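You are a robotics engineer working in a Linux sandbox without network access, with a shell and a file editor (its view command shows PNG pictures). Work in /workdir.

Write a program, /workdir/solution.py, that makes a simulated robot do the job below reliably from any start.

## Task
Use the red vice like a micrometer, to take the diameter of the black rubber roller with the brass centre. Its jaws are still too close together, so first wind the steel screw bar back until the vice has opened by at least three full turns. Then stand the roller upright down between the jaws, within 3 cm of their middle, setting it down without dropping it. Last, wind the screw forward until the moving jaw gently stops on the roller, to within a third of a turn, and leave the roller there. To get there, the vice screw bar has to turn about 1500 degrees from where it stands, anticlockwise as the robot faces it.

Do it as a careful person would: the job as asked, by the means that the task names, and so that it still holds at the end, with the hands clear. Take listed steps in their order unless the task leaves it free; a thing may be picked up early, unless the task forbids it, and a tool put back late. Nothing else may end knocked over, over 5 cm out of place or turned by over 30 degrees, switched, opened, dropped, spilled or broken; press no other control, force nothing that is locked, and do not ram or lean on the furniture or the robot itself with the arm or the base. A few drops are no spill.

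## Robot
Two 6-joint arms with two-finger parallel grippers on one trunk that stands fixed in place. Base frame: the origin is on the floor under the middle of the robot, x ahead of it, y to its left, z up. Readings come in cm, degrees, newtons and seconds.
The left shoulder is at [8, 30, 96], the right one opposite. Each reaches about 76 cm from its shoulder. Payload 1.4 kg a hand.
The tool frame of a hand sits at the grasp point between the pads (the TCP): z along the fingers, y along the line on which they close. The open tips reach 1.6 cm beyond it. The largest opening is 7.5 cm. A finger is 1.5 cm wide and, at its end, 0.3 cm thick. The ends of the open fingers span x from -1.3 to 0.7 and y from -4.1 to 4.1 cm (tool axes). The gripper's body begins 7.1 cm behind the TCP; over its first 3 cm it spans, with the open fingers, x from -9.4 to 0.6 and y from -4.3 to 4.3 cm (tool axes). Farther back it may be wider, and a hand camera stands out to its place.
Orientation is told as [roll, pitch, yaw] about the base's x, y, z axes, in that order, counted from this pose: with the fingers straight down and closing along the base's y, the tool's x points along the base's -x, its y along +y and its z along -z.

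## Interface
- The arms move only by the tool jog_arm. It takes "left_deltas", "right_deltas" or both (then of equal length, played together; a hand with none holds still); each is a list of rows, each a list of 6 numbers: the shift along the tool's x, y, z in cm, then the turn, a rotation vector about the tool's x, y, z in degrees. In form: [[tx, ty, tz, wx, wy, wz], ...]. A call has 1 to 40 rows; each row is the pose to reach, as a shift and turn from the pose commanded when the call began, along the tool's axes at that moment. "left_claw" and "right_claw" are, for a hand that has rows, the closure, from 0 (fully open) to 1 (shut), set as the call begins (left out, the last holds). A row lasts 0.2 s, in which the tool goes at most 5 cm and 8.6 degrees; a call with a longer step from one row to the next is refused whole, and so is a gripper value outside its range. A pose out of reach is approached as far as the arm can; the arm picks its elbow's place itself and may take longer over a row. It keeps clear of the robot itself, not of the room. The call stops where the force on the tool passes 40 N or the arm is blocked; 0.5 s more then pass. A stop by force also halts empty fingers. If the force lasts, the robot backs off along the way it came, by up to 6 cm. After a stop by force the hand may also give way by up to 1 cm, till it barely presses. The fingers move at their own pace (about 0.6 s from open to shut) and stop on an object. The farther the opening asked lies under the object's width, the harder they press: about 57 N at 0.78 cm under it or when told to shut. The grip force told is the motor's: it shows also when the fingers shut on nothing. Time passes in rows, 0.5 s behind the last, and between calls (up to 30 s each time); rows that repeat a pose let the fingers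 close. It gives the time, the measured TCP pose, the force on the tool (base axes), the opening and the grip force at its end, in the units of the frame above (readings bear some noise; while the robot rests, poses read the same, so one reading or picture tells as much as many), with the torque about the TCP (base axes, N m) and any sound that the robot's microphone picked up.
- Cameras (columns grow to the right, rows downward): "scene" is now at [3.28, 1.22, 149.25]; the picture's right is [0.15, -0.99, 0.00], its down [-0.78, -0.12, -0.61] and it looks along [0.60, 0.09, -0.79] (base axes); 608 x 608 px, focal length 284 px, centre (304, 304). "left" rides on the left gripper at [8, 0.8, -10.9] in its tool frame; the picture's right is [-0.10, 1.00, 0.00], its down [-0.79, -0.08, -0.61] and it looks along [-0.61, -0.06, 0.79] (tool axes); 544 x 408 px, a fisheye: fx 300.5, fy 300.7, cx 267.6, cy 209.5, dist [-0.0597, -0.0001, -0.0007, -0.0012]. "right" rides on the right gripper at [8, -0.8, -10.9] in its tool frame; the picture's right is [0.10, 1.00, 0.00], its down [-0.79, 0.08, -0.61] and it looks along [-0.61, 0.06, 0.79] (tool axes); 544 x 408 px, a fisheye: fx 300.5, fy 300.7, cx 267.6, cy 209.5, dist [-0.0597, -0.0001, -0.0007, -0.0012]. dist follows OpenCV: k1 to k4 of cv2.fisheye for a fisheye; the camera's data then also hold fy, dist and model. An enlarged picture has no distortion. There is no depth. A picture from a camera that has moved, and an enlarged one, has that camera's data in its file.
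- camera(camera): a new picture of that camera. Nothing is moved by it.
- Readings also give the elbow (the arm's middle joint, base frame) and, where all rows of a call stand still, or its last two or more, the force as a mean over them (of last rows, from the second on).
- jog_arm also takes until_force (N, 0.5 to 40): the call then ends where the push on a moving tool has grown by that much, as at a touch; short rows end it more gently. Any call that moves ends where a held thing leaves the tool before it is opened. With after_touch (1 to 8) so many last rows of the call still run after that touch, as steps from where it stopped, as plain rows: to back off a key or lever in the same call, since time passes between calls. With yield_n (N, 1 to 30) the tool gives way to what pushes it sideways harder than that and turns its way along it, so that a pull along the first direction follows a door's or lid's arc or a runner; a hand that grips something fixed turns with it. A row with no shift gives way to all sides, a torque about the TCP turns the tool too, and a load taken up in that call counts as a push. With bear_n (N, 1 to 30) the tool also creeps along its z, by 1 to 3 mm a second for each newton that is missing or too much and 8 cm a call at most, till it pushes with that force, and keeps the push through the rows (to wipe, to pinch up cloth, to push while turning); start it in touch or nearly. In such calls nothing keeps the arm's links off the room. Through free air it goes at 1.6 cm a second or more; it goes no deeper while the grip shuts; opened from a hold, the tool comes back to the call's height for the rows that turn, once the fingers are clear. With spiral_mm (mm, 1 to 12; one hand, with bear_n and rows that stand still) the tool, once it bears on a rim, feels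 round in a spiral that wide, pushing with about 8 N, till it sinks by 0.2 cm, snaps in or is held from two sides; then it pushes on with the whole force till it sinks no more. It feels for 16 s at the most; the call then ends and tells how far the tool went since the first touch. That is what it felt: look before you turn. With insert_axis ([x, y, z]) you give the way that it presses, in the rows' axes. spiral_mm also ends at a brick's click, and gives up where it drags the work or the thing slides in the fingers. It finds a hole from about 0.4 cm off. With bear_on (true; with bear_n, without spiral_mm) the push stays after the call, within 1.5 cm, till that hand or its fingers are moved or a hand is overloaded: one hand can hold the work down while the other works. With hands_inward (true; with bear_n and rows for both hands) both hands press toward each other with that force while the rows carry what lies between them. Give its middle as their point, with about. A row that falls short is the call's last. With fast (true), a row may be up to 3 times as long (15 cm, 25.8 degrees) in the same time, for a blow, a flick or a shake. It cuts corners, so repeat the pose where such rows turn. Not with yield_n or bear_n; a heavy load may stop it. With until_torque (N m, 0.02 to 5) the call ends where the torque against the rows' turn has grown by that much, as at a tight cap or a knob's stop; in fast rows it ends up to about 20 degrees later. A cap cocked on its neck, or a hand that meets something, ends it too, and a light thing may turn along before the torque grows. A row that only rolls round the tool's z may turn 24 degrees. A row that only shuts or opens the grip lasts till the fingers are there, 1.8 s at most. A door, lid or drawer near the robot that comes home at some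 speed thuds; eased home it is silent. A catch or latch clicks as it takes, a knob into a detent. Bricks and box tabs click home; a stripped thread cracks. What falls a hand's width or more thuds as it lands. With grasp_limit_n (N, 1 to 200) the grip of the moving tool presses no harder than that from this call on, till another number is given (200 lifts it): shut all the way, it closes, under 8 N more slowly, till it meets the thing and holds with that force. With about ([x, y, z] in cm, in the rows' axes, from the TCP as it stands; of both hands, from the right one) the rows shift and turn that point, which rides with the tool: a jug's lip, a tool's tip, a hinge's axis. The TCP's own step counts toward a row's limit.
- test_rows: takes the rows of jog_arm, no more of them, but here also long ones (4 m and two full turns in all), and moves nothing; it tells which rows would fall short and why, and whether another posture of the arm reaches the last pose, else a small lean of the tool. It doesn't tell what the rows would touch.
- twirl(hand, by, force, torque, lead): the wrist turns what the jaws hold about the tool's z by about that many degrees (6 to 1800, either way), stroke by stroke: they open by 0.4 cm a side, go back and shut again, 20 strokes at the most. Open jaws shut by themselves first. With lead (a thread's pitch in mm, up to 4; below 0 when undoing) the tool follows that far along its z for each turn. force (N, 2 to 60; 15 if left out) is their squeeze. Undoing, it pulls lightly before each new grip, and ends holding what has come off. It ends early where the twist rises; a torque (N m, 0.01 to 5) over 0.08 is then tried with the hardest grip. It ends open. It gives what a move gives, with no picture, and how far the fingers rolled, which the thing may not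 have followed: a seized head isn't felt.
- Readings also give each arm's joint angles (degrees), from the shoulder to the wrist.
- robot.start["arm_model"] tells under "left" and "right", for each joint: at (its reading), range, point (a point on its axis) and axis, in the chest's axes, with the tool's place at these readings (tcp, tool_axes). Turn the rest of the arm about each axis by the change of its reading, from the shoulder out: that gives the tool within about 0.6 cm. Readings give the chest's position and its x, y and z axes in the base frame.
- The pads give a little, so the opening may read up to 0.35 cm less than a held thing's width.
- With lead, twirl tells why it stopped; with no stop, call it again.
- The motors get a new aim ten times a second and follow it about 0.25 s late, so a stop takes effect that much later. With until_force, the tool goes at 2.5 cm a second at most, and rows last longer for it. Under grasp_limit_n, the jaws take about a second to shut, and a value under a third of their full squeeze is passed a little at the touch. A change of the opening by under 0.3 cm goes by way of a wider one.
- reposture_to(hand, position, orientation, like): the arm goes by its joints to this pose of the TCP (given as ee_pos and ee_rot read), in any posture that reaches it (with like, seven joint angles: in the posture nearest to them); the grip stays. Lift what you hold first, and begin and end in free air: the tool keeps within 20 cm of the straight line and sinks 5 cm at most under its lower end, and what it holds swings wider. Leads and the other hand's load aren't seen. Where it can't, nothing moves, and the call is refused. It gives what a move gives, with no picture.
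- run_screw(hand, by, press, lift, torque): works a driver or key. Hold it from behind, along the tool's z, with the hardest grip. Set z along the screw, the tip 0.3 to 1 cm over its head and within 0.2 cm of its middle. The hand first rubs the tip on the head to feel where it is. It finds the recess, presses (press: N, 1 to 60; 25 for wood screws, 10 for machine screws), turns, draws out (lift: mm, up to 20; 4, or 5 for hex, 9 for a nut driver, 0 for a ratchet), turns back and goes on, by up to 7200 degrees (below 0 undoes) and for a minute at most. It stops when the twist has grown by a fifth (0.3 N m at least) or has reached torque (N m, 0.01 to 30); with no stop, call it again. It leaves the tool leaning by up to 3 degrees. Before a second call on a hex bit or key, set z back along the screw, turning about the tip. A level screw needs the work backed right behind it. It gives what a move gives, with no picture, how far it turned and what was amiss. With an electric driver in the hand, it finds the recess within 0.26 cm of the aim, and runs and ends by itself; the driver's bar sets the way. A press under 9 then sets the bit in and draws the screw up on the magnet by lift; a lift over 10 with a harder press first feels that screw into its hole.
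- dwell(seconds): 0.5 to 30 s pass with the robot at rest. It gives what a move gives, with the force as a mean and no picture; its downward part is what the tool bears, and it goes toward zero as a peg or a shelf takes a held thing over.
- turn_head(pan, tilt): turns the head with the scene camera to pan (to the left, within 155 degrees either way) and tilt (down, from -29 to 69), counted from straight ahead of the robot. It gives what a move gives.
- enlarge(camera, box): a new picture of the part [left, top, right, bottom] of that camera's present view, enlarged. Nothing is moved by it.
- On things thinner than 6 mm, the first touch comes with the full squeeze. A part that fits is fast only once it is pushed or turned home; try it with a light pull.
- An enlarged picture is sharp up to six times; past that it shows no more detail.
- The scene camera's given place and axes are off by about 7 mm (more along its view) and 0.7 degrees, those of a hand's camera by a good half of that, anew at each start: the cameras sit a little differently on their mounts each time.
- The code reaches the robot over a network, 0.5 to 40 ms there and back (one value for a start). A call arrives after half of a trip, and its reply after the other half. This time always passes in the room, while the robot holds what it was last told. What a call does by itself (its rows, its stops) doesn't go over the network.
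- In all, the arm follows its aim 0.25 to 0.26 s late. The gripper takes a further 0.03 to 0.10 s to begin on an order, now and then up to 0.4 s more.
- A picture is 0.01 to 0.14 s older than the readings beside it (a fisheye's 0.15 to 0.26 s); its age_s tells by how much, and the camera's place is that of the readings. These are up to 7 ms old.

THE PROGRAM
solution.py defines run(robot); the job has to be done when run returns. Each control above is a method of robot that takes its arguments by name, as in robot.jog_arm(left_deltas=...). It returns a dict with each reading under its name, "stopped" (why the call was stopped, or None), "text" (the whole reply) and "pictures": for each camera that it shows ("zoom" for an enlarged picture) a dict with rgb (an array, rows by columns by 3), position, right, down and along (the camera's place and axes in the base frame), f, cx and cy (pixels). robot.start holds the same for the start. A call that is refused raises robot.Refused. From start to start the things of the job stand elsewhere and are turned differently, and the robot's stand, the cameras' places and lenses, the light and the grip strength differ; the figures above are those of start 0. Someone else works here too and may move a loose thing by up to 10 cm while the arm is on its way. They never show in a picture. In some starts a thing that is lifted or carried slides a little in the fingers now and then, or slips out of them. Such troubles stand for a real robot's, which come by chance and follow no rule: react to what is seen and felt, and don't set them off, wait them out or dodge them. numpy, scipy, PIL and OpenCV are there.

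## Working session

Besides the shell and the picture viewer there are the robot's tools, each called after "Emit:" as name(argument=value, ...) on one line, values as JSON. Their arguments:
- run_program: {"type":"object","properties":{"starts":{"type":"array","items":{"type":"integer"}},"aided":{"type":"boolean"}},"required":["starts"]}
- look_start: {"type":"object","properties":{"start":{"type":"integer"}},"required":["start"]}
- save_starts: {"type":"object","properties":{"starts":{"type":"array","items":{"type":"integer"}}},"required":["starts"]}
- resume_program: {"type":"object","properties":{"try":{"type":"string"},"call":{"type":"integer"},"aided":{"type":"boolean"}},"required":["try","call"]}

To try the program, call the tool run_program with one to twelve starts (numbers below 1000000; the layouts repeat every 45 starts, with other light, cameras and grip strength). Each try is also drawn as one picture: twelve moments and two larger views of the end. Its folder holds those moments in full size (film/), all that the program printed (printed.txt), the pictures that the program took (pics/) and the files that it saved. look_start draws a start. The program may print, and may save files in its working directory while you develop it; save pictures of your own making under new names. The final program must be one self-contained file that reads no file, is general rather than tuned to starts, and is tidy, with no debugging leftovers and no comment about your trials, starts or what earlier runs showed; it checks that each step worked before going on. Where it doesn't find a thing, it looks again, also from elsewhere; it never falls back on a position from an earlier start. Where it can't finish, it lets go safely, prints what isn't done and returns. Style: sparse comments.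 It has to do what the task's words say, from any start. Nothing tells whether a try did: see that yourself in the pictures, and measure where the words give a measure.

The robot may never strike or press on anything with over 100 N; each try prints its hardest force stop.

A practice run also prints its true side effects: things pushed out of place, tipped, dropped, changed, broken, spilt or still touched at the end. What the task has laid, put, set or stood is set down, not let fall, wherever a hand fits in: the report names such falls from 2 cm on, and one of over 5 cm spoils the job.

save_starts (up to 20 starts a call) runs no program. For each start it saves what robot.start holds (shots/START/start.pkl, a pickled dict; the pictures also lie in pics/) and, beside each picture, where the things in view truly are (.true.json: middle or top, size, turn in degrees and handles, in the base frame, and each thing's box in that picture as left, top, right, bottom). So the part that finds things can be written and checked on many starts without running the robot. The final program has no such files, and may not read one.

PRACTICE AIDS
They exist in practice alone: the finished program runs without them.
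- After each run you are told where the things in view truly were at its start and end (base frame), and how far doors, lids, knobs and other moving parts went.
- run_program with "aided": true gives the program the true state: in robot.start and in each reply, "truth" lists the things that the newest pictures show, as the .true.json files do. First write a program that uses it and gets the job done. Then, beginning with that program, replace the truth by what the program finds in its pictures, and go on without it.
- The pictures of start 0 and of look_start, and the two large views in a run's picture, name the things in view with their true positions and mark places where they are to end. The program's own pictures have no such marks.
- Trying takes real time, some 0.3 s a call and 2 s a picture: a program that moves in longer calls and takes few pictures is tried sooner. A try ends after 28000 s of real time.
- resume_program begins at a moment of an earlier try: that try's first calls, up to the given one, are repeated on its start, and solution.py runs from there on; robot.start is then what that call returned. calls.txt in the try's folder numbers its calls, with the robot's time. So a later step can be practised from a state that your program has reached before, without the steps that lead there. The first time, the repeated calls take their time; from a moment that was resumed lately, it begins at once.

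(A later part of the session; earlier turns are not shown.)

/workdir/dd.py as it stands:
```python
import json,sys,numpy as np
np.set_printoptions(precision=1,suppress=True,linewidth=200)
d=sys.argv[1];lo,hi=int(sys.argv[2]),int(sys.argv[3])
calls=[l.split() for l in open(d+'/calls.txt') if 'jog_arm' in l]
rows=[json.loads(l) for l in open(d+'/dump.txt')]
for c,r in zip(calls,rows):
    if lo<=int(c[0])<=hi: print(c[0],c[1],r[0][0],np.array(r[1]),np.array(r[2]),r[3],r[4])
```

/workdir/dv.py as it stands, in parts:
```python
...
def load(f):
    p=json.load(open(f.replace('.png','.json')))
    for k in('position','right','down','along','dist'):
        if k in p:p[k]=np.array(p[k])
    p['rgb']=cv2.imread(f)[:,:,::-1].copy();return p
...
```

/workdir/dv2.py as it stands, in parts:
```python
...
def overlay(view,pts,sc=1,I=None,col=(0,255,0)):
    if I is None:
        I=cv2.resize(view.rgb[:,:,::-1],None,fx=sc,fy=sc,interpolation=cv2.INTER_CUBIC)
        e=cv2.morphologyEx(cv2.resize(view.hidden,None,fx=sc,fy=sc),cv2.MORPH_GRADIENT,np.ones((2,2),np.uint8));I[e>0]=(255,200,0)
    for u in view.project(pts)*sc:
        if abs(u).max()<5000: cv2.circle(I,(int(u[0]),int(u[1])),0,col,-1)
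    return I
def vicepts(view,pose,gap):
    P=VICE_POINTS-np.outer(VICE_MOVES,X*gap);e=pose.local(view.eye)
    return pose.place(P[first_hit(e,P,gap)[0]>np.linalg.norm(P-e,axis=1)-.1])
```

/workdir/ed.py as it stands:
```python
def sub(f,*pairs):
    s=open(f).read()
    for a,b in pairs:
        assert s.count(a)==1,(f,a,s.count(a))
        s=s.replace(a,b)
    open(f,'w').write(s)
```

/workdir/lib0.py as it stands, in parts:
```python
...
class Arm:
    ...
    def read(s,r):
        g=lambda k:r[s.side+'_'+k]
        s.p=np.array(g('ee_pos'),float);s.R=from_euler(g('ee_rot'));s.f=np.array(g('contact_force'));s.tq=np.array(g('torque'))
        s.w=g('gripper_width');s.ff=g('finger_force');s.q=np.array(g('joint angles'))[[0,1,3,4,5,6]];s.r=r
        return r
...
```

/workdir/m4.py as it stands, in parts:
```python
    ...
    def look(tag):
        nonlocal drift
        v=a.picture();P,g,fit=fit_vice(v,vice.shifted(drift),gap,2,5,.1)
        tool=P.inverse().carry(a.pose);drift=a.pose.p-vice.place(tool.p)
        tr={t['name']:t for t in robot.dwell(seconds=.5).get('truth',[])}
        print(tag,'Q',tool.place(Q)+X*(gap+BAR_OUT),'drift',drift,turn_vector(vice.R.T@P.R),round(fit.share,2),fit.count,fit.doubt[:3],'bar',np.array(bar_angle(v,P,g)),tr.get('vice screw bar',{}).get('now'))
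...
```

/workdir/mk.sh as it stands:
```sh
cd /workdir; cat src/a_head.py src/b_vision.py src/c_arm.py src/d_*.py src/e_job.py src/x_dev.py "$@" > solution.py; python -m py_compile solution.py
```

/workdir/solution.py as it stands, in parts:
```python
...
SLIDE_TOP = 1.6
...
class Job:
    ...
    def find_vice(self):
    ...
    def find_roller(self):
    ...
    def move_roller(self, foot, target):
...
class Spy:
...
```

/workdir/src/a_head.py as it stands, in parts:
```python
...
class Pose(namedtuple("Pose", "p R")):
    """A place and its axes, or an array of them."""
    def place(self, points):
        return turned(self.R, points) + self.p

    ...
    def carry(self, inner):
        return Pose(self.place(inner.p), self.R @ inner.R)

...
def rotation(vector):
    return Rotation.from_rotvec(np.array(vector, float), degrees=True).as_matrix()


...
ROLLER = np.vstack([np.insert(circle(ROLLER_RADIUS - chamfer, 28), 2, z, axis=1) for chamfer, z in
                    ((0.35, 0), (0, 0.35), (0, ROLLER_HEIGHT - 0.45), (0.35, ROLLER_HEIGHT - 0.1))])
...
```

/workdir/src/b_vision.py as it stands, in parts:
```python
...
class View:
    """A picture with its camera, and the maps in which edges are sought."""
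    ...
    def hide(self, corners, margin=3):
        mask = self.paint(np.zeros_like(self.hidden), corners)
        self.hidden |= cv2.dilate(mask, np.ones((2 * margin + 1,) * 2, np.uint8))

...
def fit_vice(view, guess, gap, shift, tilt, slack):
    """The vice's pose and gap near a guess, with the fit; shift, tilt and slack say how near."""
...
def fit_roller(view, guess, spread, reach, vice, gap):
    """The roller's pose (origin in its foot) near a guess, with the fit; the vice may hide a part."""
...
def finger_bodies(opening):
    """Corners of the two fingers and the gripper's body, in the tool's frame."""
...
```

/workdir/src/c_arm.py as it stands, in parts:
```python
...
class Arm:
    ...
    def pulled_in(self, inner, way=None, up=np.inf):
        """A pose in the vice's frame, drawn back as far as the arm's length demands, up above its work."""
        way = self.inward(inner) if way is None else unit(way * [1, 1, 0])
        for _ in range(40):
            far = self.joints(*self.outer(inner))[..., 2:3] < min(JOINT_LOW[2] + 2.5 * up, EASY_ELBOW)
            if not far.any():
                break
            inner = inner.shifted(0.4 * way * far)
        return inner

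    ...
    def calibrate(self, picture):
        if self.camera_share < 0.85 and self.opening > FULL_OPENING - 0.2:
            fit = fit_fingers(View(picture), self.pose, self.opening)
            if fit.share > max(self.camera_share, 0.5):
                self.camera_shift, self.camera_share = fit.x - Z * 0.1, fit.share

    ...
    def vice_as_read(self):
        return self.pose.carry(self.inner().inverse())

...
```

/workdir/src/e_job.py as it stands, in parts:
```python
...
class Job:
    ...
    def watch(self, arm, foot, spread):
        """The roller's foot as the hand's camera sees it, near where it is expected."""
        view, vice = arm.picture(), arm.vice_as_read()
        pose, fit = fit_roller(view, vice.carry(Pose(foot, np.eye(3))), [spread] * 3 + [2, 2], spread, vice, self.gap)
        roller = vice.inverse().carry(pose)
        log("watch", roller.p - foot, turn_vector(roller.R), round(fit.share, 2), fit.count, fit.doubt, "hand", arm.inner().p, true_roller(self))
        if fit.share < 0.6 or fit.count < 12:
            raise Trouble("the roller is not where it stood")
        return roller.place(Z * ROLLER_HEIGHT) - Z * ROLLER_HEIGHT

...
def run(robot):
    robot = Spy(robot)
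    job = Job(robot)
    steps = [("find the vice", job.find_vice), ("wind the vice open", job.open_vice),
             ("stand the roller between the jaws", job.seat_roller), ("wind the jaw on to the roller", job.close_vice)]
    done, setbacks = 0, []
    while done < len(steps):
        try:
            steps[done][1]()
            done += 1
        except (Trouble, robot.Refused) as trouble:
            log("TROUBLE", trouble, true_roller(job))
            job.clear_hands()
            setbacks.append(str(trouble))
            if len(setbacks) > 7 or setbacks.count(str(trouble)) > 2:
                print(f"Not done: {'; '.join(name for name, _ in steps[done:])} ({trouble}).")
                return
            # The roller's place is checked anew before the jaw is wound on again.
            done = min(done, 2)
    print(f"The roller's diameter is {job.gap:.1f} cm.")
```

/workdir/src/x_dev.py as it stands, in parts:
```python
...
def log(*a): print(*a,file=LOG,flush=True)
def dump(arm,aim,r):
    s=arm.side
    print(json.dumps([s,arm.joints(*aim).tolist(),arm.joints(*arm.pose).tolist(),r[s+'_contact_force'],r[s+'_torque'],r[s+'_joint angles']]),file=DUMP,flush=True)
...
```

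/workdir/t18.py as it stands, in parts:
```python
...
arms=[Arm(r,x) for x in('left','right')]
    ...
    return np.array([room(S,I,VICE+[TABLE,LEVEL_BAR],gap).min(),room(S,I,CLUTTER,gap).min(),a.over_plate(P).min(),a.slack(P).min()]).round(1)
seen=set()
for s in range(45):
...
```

```bash
cd /workdir; grep -n "^move\|^watch\|TROUBLE\|^roller\|^gripped\|^in hand" runs/018_start149/log.txt | cut -c1-200; grep -B3 -A3 NOTE runs/018_start168/log.txt | cut -c1-200; echo; grep "^watch" runs/018_start175/log.txt runs/017_start124/log.txt | cut -c1-210; echo; python - <<'E'
import glob,re,numpy as np
for d in sorted(glob.glob('runs/01[478]_*')):
    o=[]
    for l in open(d+'/log.txt'):
        if l.startswith('watch'):
            t=l.split(']')[2].split();o.append(t[0]+'/'+t[1])
    if any(float(x.split('/')[0])<.8 for x in o): print(d[5:],int(d.split('start')[1])%45,*o)
E
```

```text
151:roller [14.52  1.89 -4.62] [0.25 0.13 0.  ] [14.63  1.91 -4.6 ] tilt 0
152:move 50 right [32.5  0.7  0. ] 51.88166937676027 16.7606828516449
157:watch [ 0.93 -0.29  0.39] [-0.91 -0.34 -0.  ] 0.56 23 [0.15 0.12 0.07 1.32 1.46] hand [14.47  1.9   6.55] [14.63  1.91 -4.6 ] tilt 0
158:TROUBLE the roller is not where it stood [14.63  1.91 -4.6 ] tilt 0
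165:roller [14.52  1.89 -4.62] [0.26 0.13 0.  ] [14.63  1.91 -4.6 ] tilt 0
166:move 52 right [35.   0.7  0. ] 51.883283471278 16.7606828516449
171:watch [ 0.95 -0.26  0.31] [-0.75 -0.02  0.  ] 0.45 19 [0.16 0.13 0.07 1.49 1.55] hand [14.45  1.94  6.04] [14.63  1.91 -4.6 ] tilt 0
172:TROUBLE the roller is not where it stood [14.63  1.91 -4.6 ] tilt 0
179:roller [14.52  1.89 -4.62] [0.22 0.11 0.  ] [14.63  1.91 -4.6 ] tilt 0
180:move 52 right [35.   0.7  0. ] 51.87836778976497 16.7606828516449
185:watch [ 1.06 -0.23  0.57] [-0.36 -0.67 -0.  ] 0.63 27 [0.13 0.11 0.05 1.3  1.37] hand [14.44  1.9   6.13] [14.63  1.91 -4.6 ] tilt 0
188:watch [ 0.16 -0.1  -0.06] [-0.35 -1.23 -0.  ] 0.77 33 [0.1  0.1  0.04 1.19 1.24] hand [15.52  1.82  6.27] [14.63  1.91 -4.6 ] tilt 0
191:watch [ 0.   -0.12  0.02] [-0.99 -0.54  0.  ] 0.74 31 [0.14 0.12 0.04 1.11 1.26] hand [15.55  1.75  3.08] [14.63  1.91 -4.6 ] tilt 0
193:gripped 5.01 [5.94 0.07 4.03] [14.63  1.91 -4.5 ] tilt 0
197:in hand [ 0.06 -0.16  0.05] [-1.87  0.05 -0.  ] 1.0 48 [0.06 0.07 0.04 1.64 1.33] 5.01
202:in hand [-0.02  0.01  0.02] [-0.15  0.07 -0.  ] 1.0 48 [0.06 0.07 0.04 1.65 1.31] 5.01
208:in hand [0.08 0.04 0.05] [ 0.54 -0.42  0.  ] 0.96 25 [0.07 0.09 0.09 2.73 2.09] 5.01
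224:roller [-3.83  0.03  1.57] [0.5  0.34 0.  ] [-3.89  0.07  1.6 ] tilt 0
403:roller [-2.77 -0.03  1.58] [ 0.29  0.17 -0.  ] [-2.83  0.    1.6 ] tilt 0
down 1.6 believed [-3.77 -0.07  1.55] [-0.58  0.21] true [-4.1 -0.   1.7] tilt 1 [ 5.3 -6.1  1.5] 5.12
down 2.0 believed [-3.74 -0.06  1.53] [-0.74 -0.17] true [-4.17  0.07  1.7 ] tilt 1 [ 5.6 -6.2  1.9] 5.12
open [-4.1 -0.   1.6] tilt 0
NOTE call 232 left hand out of reach, approached as far as the arm can row 8 (row 8: joint 4 at its end (1 is at the shoulder); short by 4.0 cm and 0.0 degrees)
PIC call 234 camera scene t None wall 693
PIC call 235 enlarge scene t None wall 694
overview [56.5   8.81 90.5 ] 7.38 7.4 0.75 212

runs/018_start175/log.txt:watch [-0.5  -1.41 -0.45] [ 0.01 -0.21 -0.  ] 0.21 11 [0.31 0.37 0.11 1.93 1.76] hand [14.99  4.45  5.22] [21.75 -5.8  -4.6 ] tilt 0
runs/018_start175/log.txt:watch [ 0.8  -0.92  0.03] [-0.71 -0.84 -0.  ] 1.0 53 [0.1  0.05 0.04 0.81 1.35] hand [19.51 -6.76  7.29] [21.75 -5.8  -4.6 ] tilt 0
runs/018_start175/log.txt:watch [-0.14 -0.23 -0.04] [-1.48  0.71 -0.  ] 0.94 60 [0.08 0.05 0.04 0.77 1.12] hand [20.46 -7.4   4.22] [21.75 -5.8  -4.6 ] tilt 0
runs/018_start175/log.txt:watch [0.02 0.16 0.14] [-0.92  0.18 -0.  ] 0.94 60 [0.06 0.04 0.03 0.8  1.16] hand [22.27 -6.48  1.87] [21.75 -5.8  -4.6 ] tilt 0
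runs/017_start124/log.txt:watch [ 0.  0. -0.] [0. 0. 0.] 0.0 0 [1.5 1.5 1.5 2.  2. ] hand [15.95  5.39  5.52] [16.94 -5.5  -4.6 ] tilt 0
runs/017_start124/log.txt:watch [ 0.43  0.07 -0.11] [-0.2  -0.03 -0.  ] 1.0 66 [0.08 0.05 0.05 0.9  1.37] hand [15.97 -6.01  5.99] [16.94 -5.5  -4.6 ] tilt 0
runs/017_start124/log.txt:watch [0.09 0.25 0.16] [ 0.15 -0.77  0.  ] 0.89 59 [0.08 0.05 0.04 0.79 1.22] hand [16.21 -5.47  1.32] [16.94 -5.5  -4.6 ] tilt 0
runs/017_start124/log.txt:watch [-0.07 -0.1  -0.13] [-0.92  1.05 -0.  ] 1.0 64 [0.06 0.04 0.03 0.66 0.98] hand [17.27 -5.01  1.38] [16.94 -5.5  -4.6 ] tilt 0

014_start59 14 0.72/31 0.77/33 0.72/31
017_start120 30 0.76/39 1.0/62 0.98/61
017_start124 34 0.0/0 1.0/66 0.89/59 1.0/64
017_start130 40 0.68/36 1.0/64 0.64/32 0.91/53 0.95/63 1.0/55
018_start149 14 0.56/23 0.45/19 0.63/27 0.77/33 0.74/31
018_start156 21 0.72/28 0.93/56 0.98/51
018_start175 40 0.21/11 1.0/53 0.94/60 0.94/60
```

```bash
cd /workdir; sed -n 153,157p runs/018_start149/log.txt | cut -c1-170; cp solution.py sol_018.py; cat > /tmp/pk.py <<'E'

def run(robot):
    robot=Spy(robot);job=Job(robot);job.find_vice();job.first_screw-=1440
    job.set_down=lambda move,held:True
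    job.move_roller(job.find_roller(),np.array([-job.gap/2,0,SLIDE_TOP]))
E
grep -n "^def run" solution.py; ls runs/014_start59 runs/017_start130
```

```text
PIC call 182 camera right t None wall 602
sight True 0.89 171 gap 7.41 7.41 [ 0.15  0.68 -0.73] [ 3.37 -2.31 -0.71] [0.12 0.07 0.05 0.08]
  close_in [14.47  1.9   6.55] miss [ 0.05 -0.01  0.04] sag [-0.02  0.03 -0.8 ] [-0.09  0.63  0.27] [-3.7 -0.8 -0.7]
PIC call 189 camera right t None wall 615
watch [ 0.93 -0.29  0.39] [-0.91 -0.34 -0.  ] 0.56 23 [0.15 0.12 0.07 1.32 1.46] hand [14.47  1.9   6.55] [14.63  1.91 -4.6 ] tilt 0
1253:def run(robot):
runs/014_start59:
calls.txt
dump.txt
film.png
log.txt
printed.txt
solution.py

runs/017_start130:
calls.txt
dump.txt
film.png
log.txt
printed.txt
solution.py
```

```bash
cd /workdir; cat > /tmp/pk.py <<'E'

def run(robot):
    import pickle
    r=robot.dwell(seconds=0.5);p=robot.camera(camera='right')
    pickle.dump((dict((k,v) for k,v in r.items() if k!='pictures'),p['pictures']['right']),open('look.pkl','wb'))
E
sh mk.sh /tmp/pk.py; sed -n 186,190p runs/018_start149/calls.txt
```

```text
186 238.1 s jog_arm
187 238.9 s jog_arm
188 239.9 s dwell
189 239.9 s camera
190 242.3 s jog_arm
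```

Emit:
resume_program(try="018_start149", call=187, aided=true)

```text
start 149: the program ran to its end; ended at 239 s after 2 calls; force stops 0; side effects: none; picture: runs/019_start149/film.png
truly, at the start (base frame, cm): vice screw bar middle [50.0, 0.9, 89.6], turned to 2880.0 degrees (shut 0.0, open 200.0); bumper roller middle [70.4, -16.8, 88.9], turned -138.0 degrees; vice jaw middle [55.3, -4.4, 92.0], slid to 4.8 (shut 0.0, open 8.0); bushed bracket middle [31.3, -45.0, 86.7], turned -131.0 degrees; pressed-in bush middle [31.1, -45.3, 87.7], slid to 0.0 (shut 0.0, open 1.0); air press left button middle [48.2, -48.2, 88.6], slid to -0.0 (shut 0.0, open 0.4); bushed bracket middle [20.0, -56.3, 86.7], turned -129.0 degrees; pressed-in bush middle [19.8, -56.6, 87.7], slid to 0.0 (shut 0.0, open 1.0); air press pressure dial middle [26.9, -67.9, 89.1], turned to 0.0 degrees (shut 0.0, open 120.0)
truly, at the end (base frame, cm): vice screw bar middle [48.3, 2.6, 89.6], turned to 4325.5 degrees (shut 0.0, open 200.0); bumper roller middle [70.4, -16.8, 88.9], turned -138.0 degrees; vice jaw middle [53.6, -2.7, 92.0], slid to 7.21 (shut 0.0, open 8.0); demagnetiser hold button middle [103.5, -11.6, 89.3], slid to -0.0 (shut 0.0, open 0.4); drive shaft middle [96.4, 9.5, 86.2], turned -134.0 degrees; drive shaft middle [102.3, 3.9, 86.2], turned -131.0 degrees
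truly, parts that move: vice screw bar turns from 0 (shut) to 200 (open) degrees: 2880 at the start, 2880 to 4325.5 on the way, 4325.5 at the end; vice jaw slides from 0 (shut) to 80 (open) mm: 48 at the start, 48 to 72.1 on the way, 72.1 at the end; pressed-in bush slides from 0 (shut) to 10 (open) mm: 0 at the start, 0 to 0 on the way, 0 at the end; air press left button slides from 0 (shut) to 4 (open) mm: -0 at the start, -0 to -0 on the way, -0 at the end; air press pressure dial turns from 0 (shut) to 120 (open) degrees: 0 at the start, 0 to 0 on the way, 0 at the end; air press ram slides from 0 (shut) to 87 (open) mm: -0 at the start, -0 to -0 on the way, -0 at the end; pressed-in bearing slides from 0 (shut) to 8 (open) mm: 0 at the start, 0 to 0 on the way, 0 at the end; air press right button slides from 0 (shut) to 4 (open) mm: -0 at the start, -0 to -0 on the way, -0 at the end
```

```bash
cd /workdir; grep "^vice" runs/018_start149/log.txt; cat > t26.py <<'E'
exec(open('t18.py').read().split('seen=set()')[0])
d,p=pickle.load(open('runs/019_start149/look.pkl','rb'))
a=arms[1];a.read(d);V=Pose(np.array([58.8,-7.9,90.0]),rotation(Z*-45))
l=[l for l in open('runs/018_start149/log.txt') if l.startswith('vice')][0]
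a.vice=Pose(np.array(l[l.index('[')+1:l.index(']')].split(),float),rotation(Z*-45));a.drift=np.array([.15,.68,-.73]);a.twist=rotation([3.37,-2.31,-.71])
a.calibrate(p);view=View(p,a.pose.R@a.camera_shift)
for c in finger_bodies(a.opening): view.hide(a.pose.place(c))
foot=np.array([14.52,1.89,-4.62]);vice=a.vice_as_read()
pose,fit=fit_roller(view,vice.carry(Pose(foot,np.eye(3))),[1.5]*3+[2,2],1.5,vice,7.4);print(fit)
I=overlay(view,vicepts(view,vice,7.4),2);I=overlay(view,pose.place(ROLLER),2,I,(0,255,255))
v2,g,f=fit_vice(view,vice,7.4,1.0,3,.1);print(f)
pose,fit=fit_roller(view,v2.carry(Pose(foot,np.eye(3))),[1.5]*3+[2,2],1.5,v2,7.4);print(fit)
I=overlay(view,vicepts(view,v2,7.4),2,I,(255,0,0))
cv2.imwrite('v/a.png',I[:520])
E
python t26.py
```

```text
vice 0.84 [58.18 -7.87 91.24] 4.99 0.86 230
Fit(x=array([ 0.9 , -0.21,  0.59, -0.54, -0.67]), share=np.float64(0.6829268292682927), count=28, doubt=array([0.13, 0.12, 0.06, 1.22, 1.4 ]))
Fit(x=array([-0.06, -0.87,  0.7 , -0.84, -1.03, -0.39,  0.  ]), share=np.float64(0.4166666666666667), count=20, doubt=array([0.35, 0.35, 0.56, 1.29, 2.22, 2.37, 0.1 ]))
Fit(x=array([ 0.91,  0.86, -0.44,  0.33, -0.16]), share=np.float64(0.6896551724137931), count=20, doubt=array([0.13, 0.12, 0.05, 1.51, 1.5 ]))
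```

View /workdir/v/a.png

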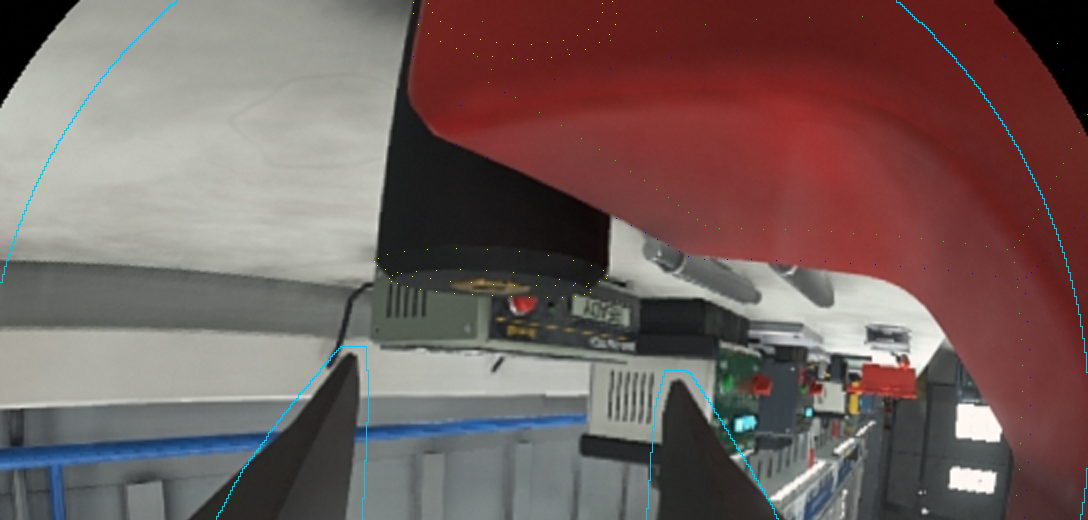

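```bash
cd /workdir; python dd.py runs/018_start168 226 236; grep "^move" runs/018_start168/log.txt; grep -h "^down\|^open\|^low" runs/018_start168/log.txt runs/018_start141/log.txt | cut -c1-150
```

```text
226 261.8 l [-37.6  46.3  49.2  59.2  54.1 -58.5] [-37.5  47.7  49.1  60.   52.4 -58.9] [1.2, -0.5, -1.3] [-0.13, 0.09, -0.06]
227 262.5 l [-37.6  46.1  50.5  58.1  54.1 -58.5] [-37.5  47.6  49.8  59.4  52.4 -59. ] [9.7, -9.0, 1.6] [-0.05, 0.13, -0.02]
228 263.2 l [-37.6  46.   51.7  57.1  54.1 -58.5] [-37.4  47.3  51.5  57.9  52.4 -58.8] [6.9, -6.1, 1.2] [-0.06, 0.11, -0.04]
229 263.9 l [-37.6  45.8  52.9  56.   54.1 -58.5] [-37.5  46.6  52.9  56.8  52.5 -58.8] [5.3, -6.1, 1.5] [-0.07, 0.13, -0.02]
230 264.6 l [-37.6  45.7  54.   55.   54.1 -58.5] [-37.6  46.5  53.3  56.4  53.  -58.9] [5.6, -6.2, 1.9] [-0.07, 0.19, -0.04]
231 267.2 l [-37.6  45.7  54.   55.   54.1 -58.5] [-37.5  46.5  53.4  56.4  53.  -58.9] [1.0, -1.1, 0.6] [0.01, 0.01, 0.02]
232 269.3 l [-56.6  39.1  44.5  99.2  57.9 -92.1] [-51.9  48.4  37.9  87.8  57.2 -82.6] [-3.5, 5.7, -2.4] [-0.06, 0.08, 0.0]
233 273.8 l [ 52.2 -26.1 113.1  63.   -0.1   0.1] [ 51.6 -25.8 112.8  62.6   0.8  -0.5] [4.3, 0.9, 4.1] [-0.02, 0.1, 0.09]
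236 282.0 r [ 46.6  15.2 153.  -76.6 -11.6 -55.8] [ 46.8  14.6 152.8 -76.2 -12.2 -55.6] [-1.4, -0.6, 4.5] [-0.07, 0.15, -0.05]
move 12 left [30.   1.6  0. ] -43.23368700918132 -10.272967867040734
low believed [-3.77 -0.11  2.58] [-0.24  0.25] true [-4.1 -0.   2.7] tilt 0 [ 7.4 -6.9  1. ] 5.12
down 0.4 believed [-3.81 -0.07  2.32] [-0.09  0.28] true [-4.1 -0.   2.5] tilt 0 [ 1.2 -0.5 -1.3] 5.12
down 0.8 believed [-3.8  -0.04  2.03] [-0.04  0.25] true [-4.1 -0.   2.1] tilt 0 [ 9.7 -9.   1.6] 5.12
down 1.2 believed [-3.79 -0.06  1.57] [-0.14  0.31] true [-4.1 -0.   1.7] tilt 0 [ 6.9 -6.1  1.2] 5.12
down 1.6 believed [-3.77 -0.07  1.55] [-0.58  0.21] true [-4.1 -0.   1.7] tilt 1 [ 5.3 -6.1  1.5] 5.12
down 2.0 believed [-3.74 -0.06  1.53] [-0.74 -0.17] true [-4.17  0.07  1.7 ] tilt 1 [ 5.6 -6.2  1.9] 5.12
open [-4.1 -0.   1.6] tilt 0
low believed [-3.72 -0.07  2.59] [-0.22 -0.27] true [-4.15 -0.2   2.8 ] tilt 1 [-3.1 -1.6 -1.2] 5.06
down 0.4 believed [-3.73 -0.04  2.4 ] [-0.22 -0.27] true [-4.15 -0.2   2.6 ] tilt 1 [-0.1 -0.8  1.9] 5.06
down 0.8 believed [-3.72 -0.08  1.88] [-0.24 -0.07] true [-4.15 -0.2   2.1 ] tilt 1 [-1.2 -0.7  0.7] 5.06
down 1.2 believed [-3.68 -0.03  1.51] [-0.25 -0.17] true [-4.15 -0.2   1.7 ] tilt 1 [ 0.4 -0.8  1.4] 5.06
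down 1.6 believed [-3.48  0.01  1.48] [-0.24 -0.87] true [-3.95 -0.2   1.7 ] tilt 1 [-0.4 -0.1  2. ] 5.06
down 2.0 believed [-3.28  0.06  1.47] [-0.26 -1.48] true [-3.75 -0.2   1.7 ] tilt 2 [-0.9 -1.6  2.4] 5.06
open [-3.65 -0.2   1.6 ] tilt 0
```

```bash
cd /workdir; python - <<'E'
from ed import sub
sub('src/c_arm.py',('for _ in range(40):\n            far','for _ in range(int(min(2 + 1.5 * up, 40))):\n            far'))
sub('src/e_job.py',('fit.share < 0.6 or fit.count < 12','fit.share < 0.4 or fit.count < 15'),
('len(setbacks) > 7 or setbacks.count(str(trouble)) > 2','len(setbacks) > 8 or setbacks.count(str(trouble)) > 3'))
import glob,re,numpy as np
for d in sorted(glob.glob('runs/01[478]_*')):
    o=[np.array(l[9:l.index(']')].split(),float) for l in open(d+'/log.txt') if l.startswith('in hand')]
    if o and np.abs(o).max()>.3: print(d[5:],*[x.round(1) for x in o],[l.split()[-1] for l in open(d+'/log.txt') if l.startswith('in hand')])
E
```

```text
014_start51 [ 0.8 -0.2  0.1] [ 0. -0. -0.] [ 0.2 -0.1  0. ] ['4.9', '4.9', '4.9']
014_start82 [-0.6  0.1 -0.8] [0. 0. 0.] [ 0.2 -0.1  0.1] ['5.05', '5.05', '5.05']
017_start114 [-0.   0.2  0.3] [-0. -0.  0.] [ 0.1 -0.   0. ] [ 0.1 -0.   0. ] ['5.09', '5.09', '5.09', '5.09']
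017_start115 [ 0.3 -0.4  0.6] [ 0. -0.  0.] [ 0.  -0.1  0.1] ['5.02', '5.02', '5.02']
017_start120 [-0.2 -0.1 -0.5] [-0.1 -0.1  0. ] [0.1 0.2 0.1] ['5.01', '5.01', '5.01']
017_start127 [-0.4  0.1 -0.1] [ 0. -0.  0.] [ 0.3 -0.1  0.1] ['5.06', '5.06', '5.06']
017_start130 [-0.1  0.2 -0.6] [-0.  0.  0.] [ 0.1 -0.1  0. ] ['5.05', '5.05', '5.05']
018_start129 [-0.6  0.  -0.1] [-0.1  0.1  0. ] [ 0.1 -0.1  0.1] ['4.77', '4.73', '4.73']
018_start175 [ 0.1 -0.3  0. ] [0.1 0.1 0. ] [0.2 0.1 0.1] ['5.08', '5.08', '5.08']
```

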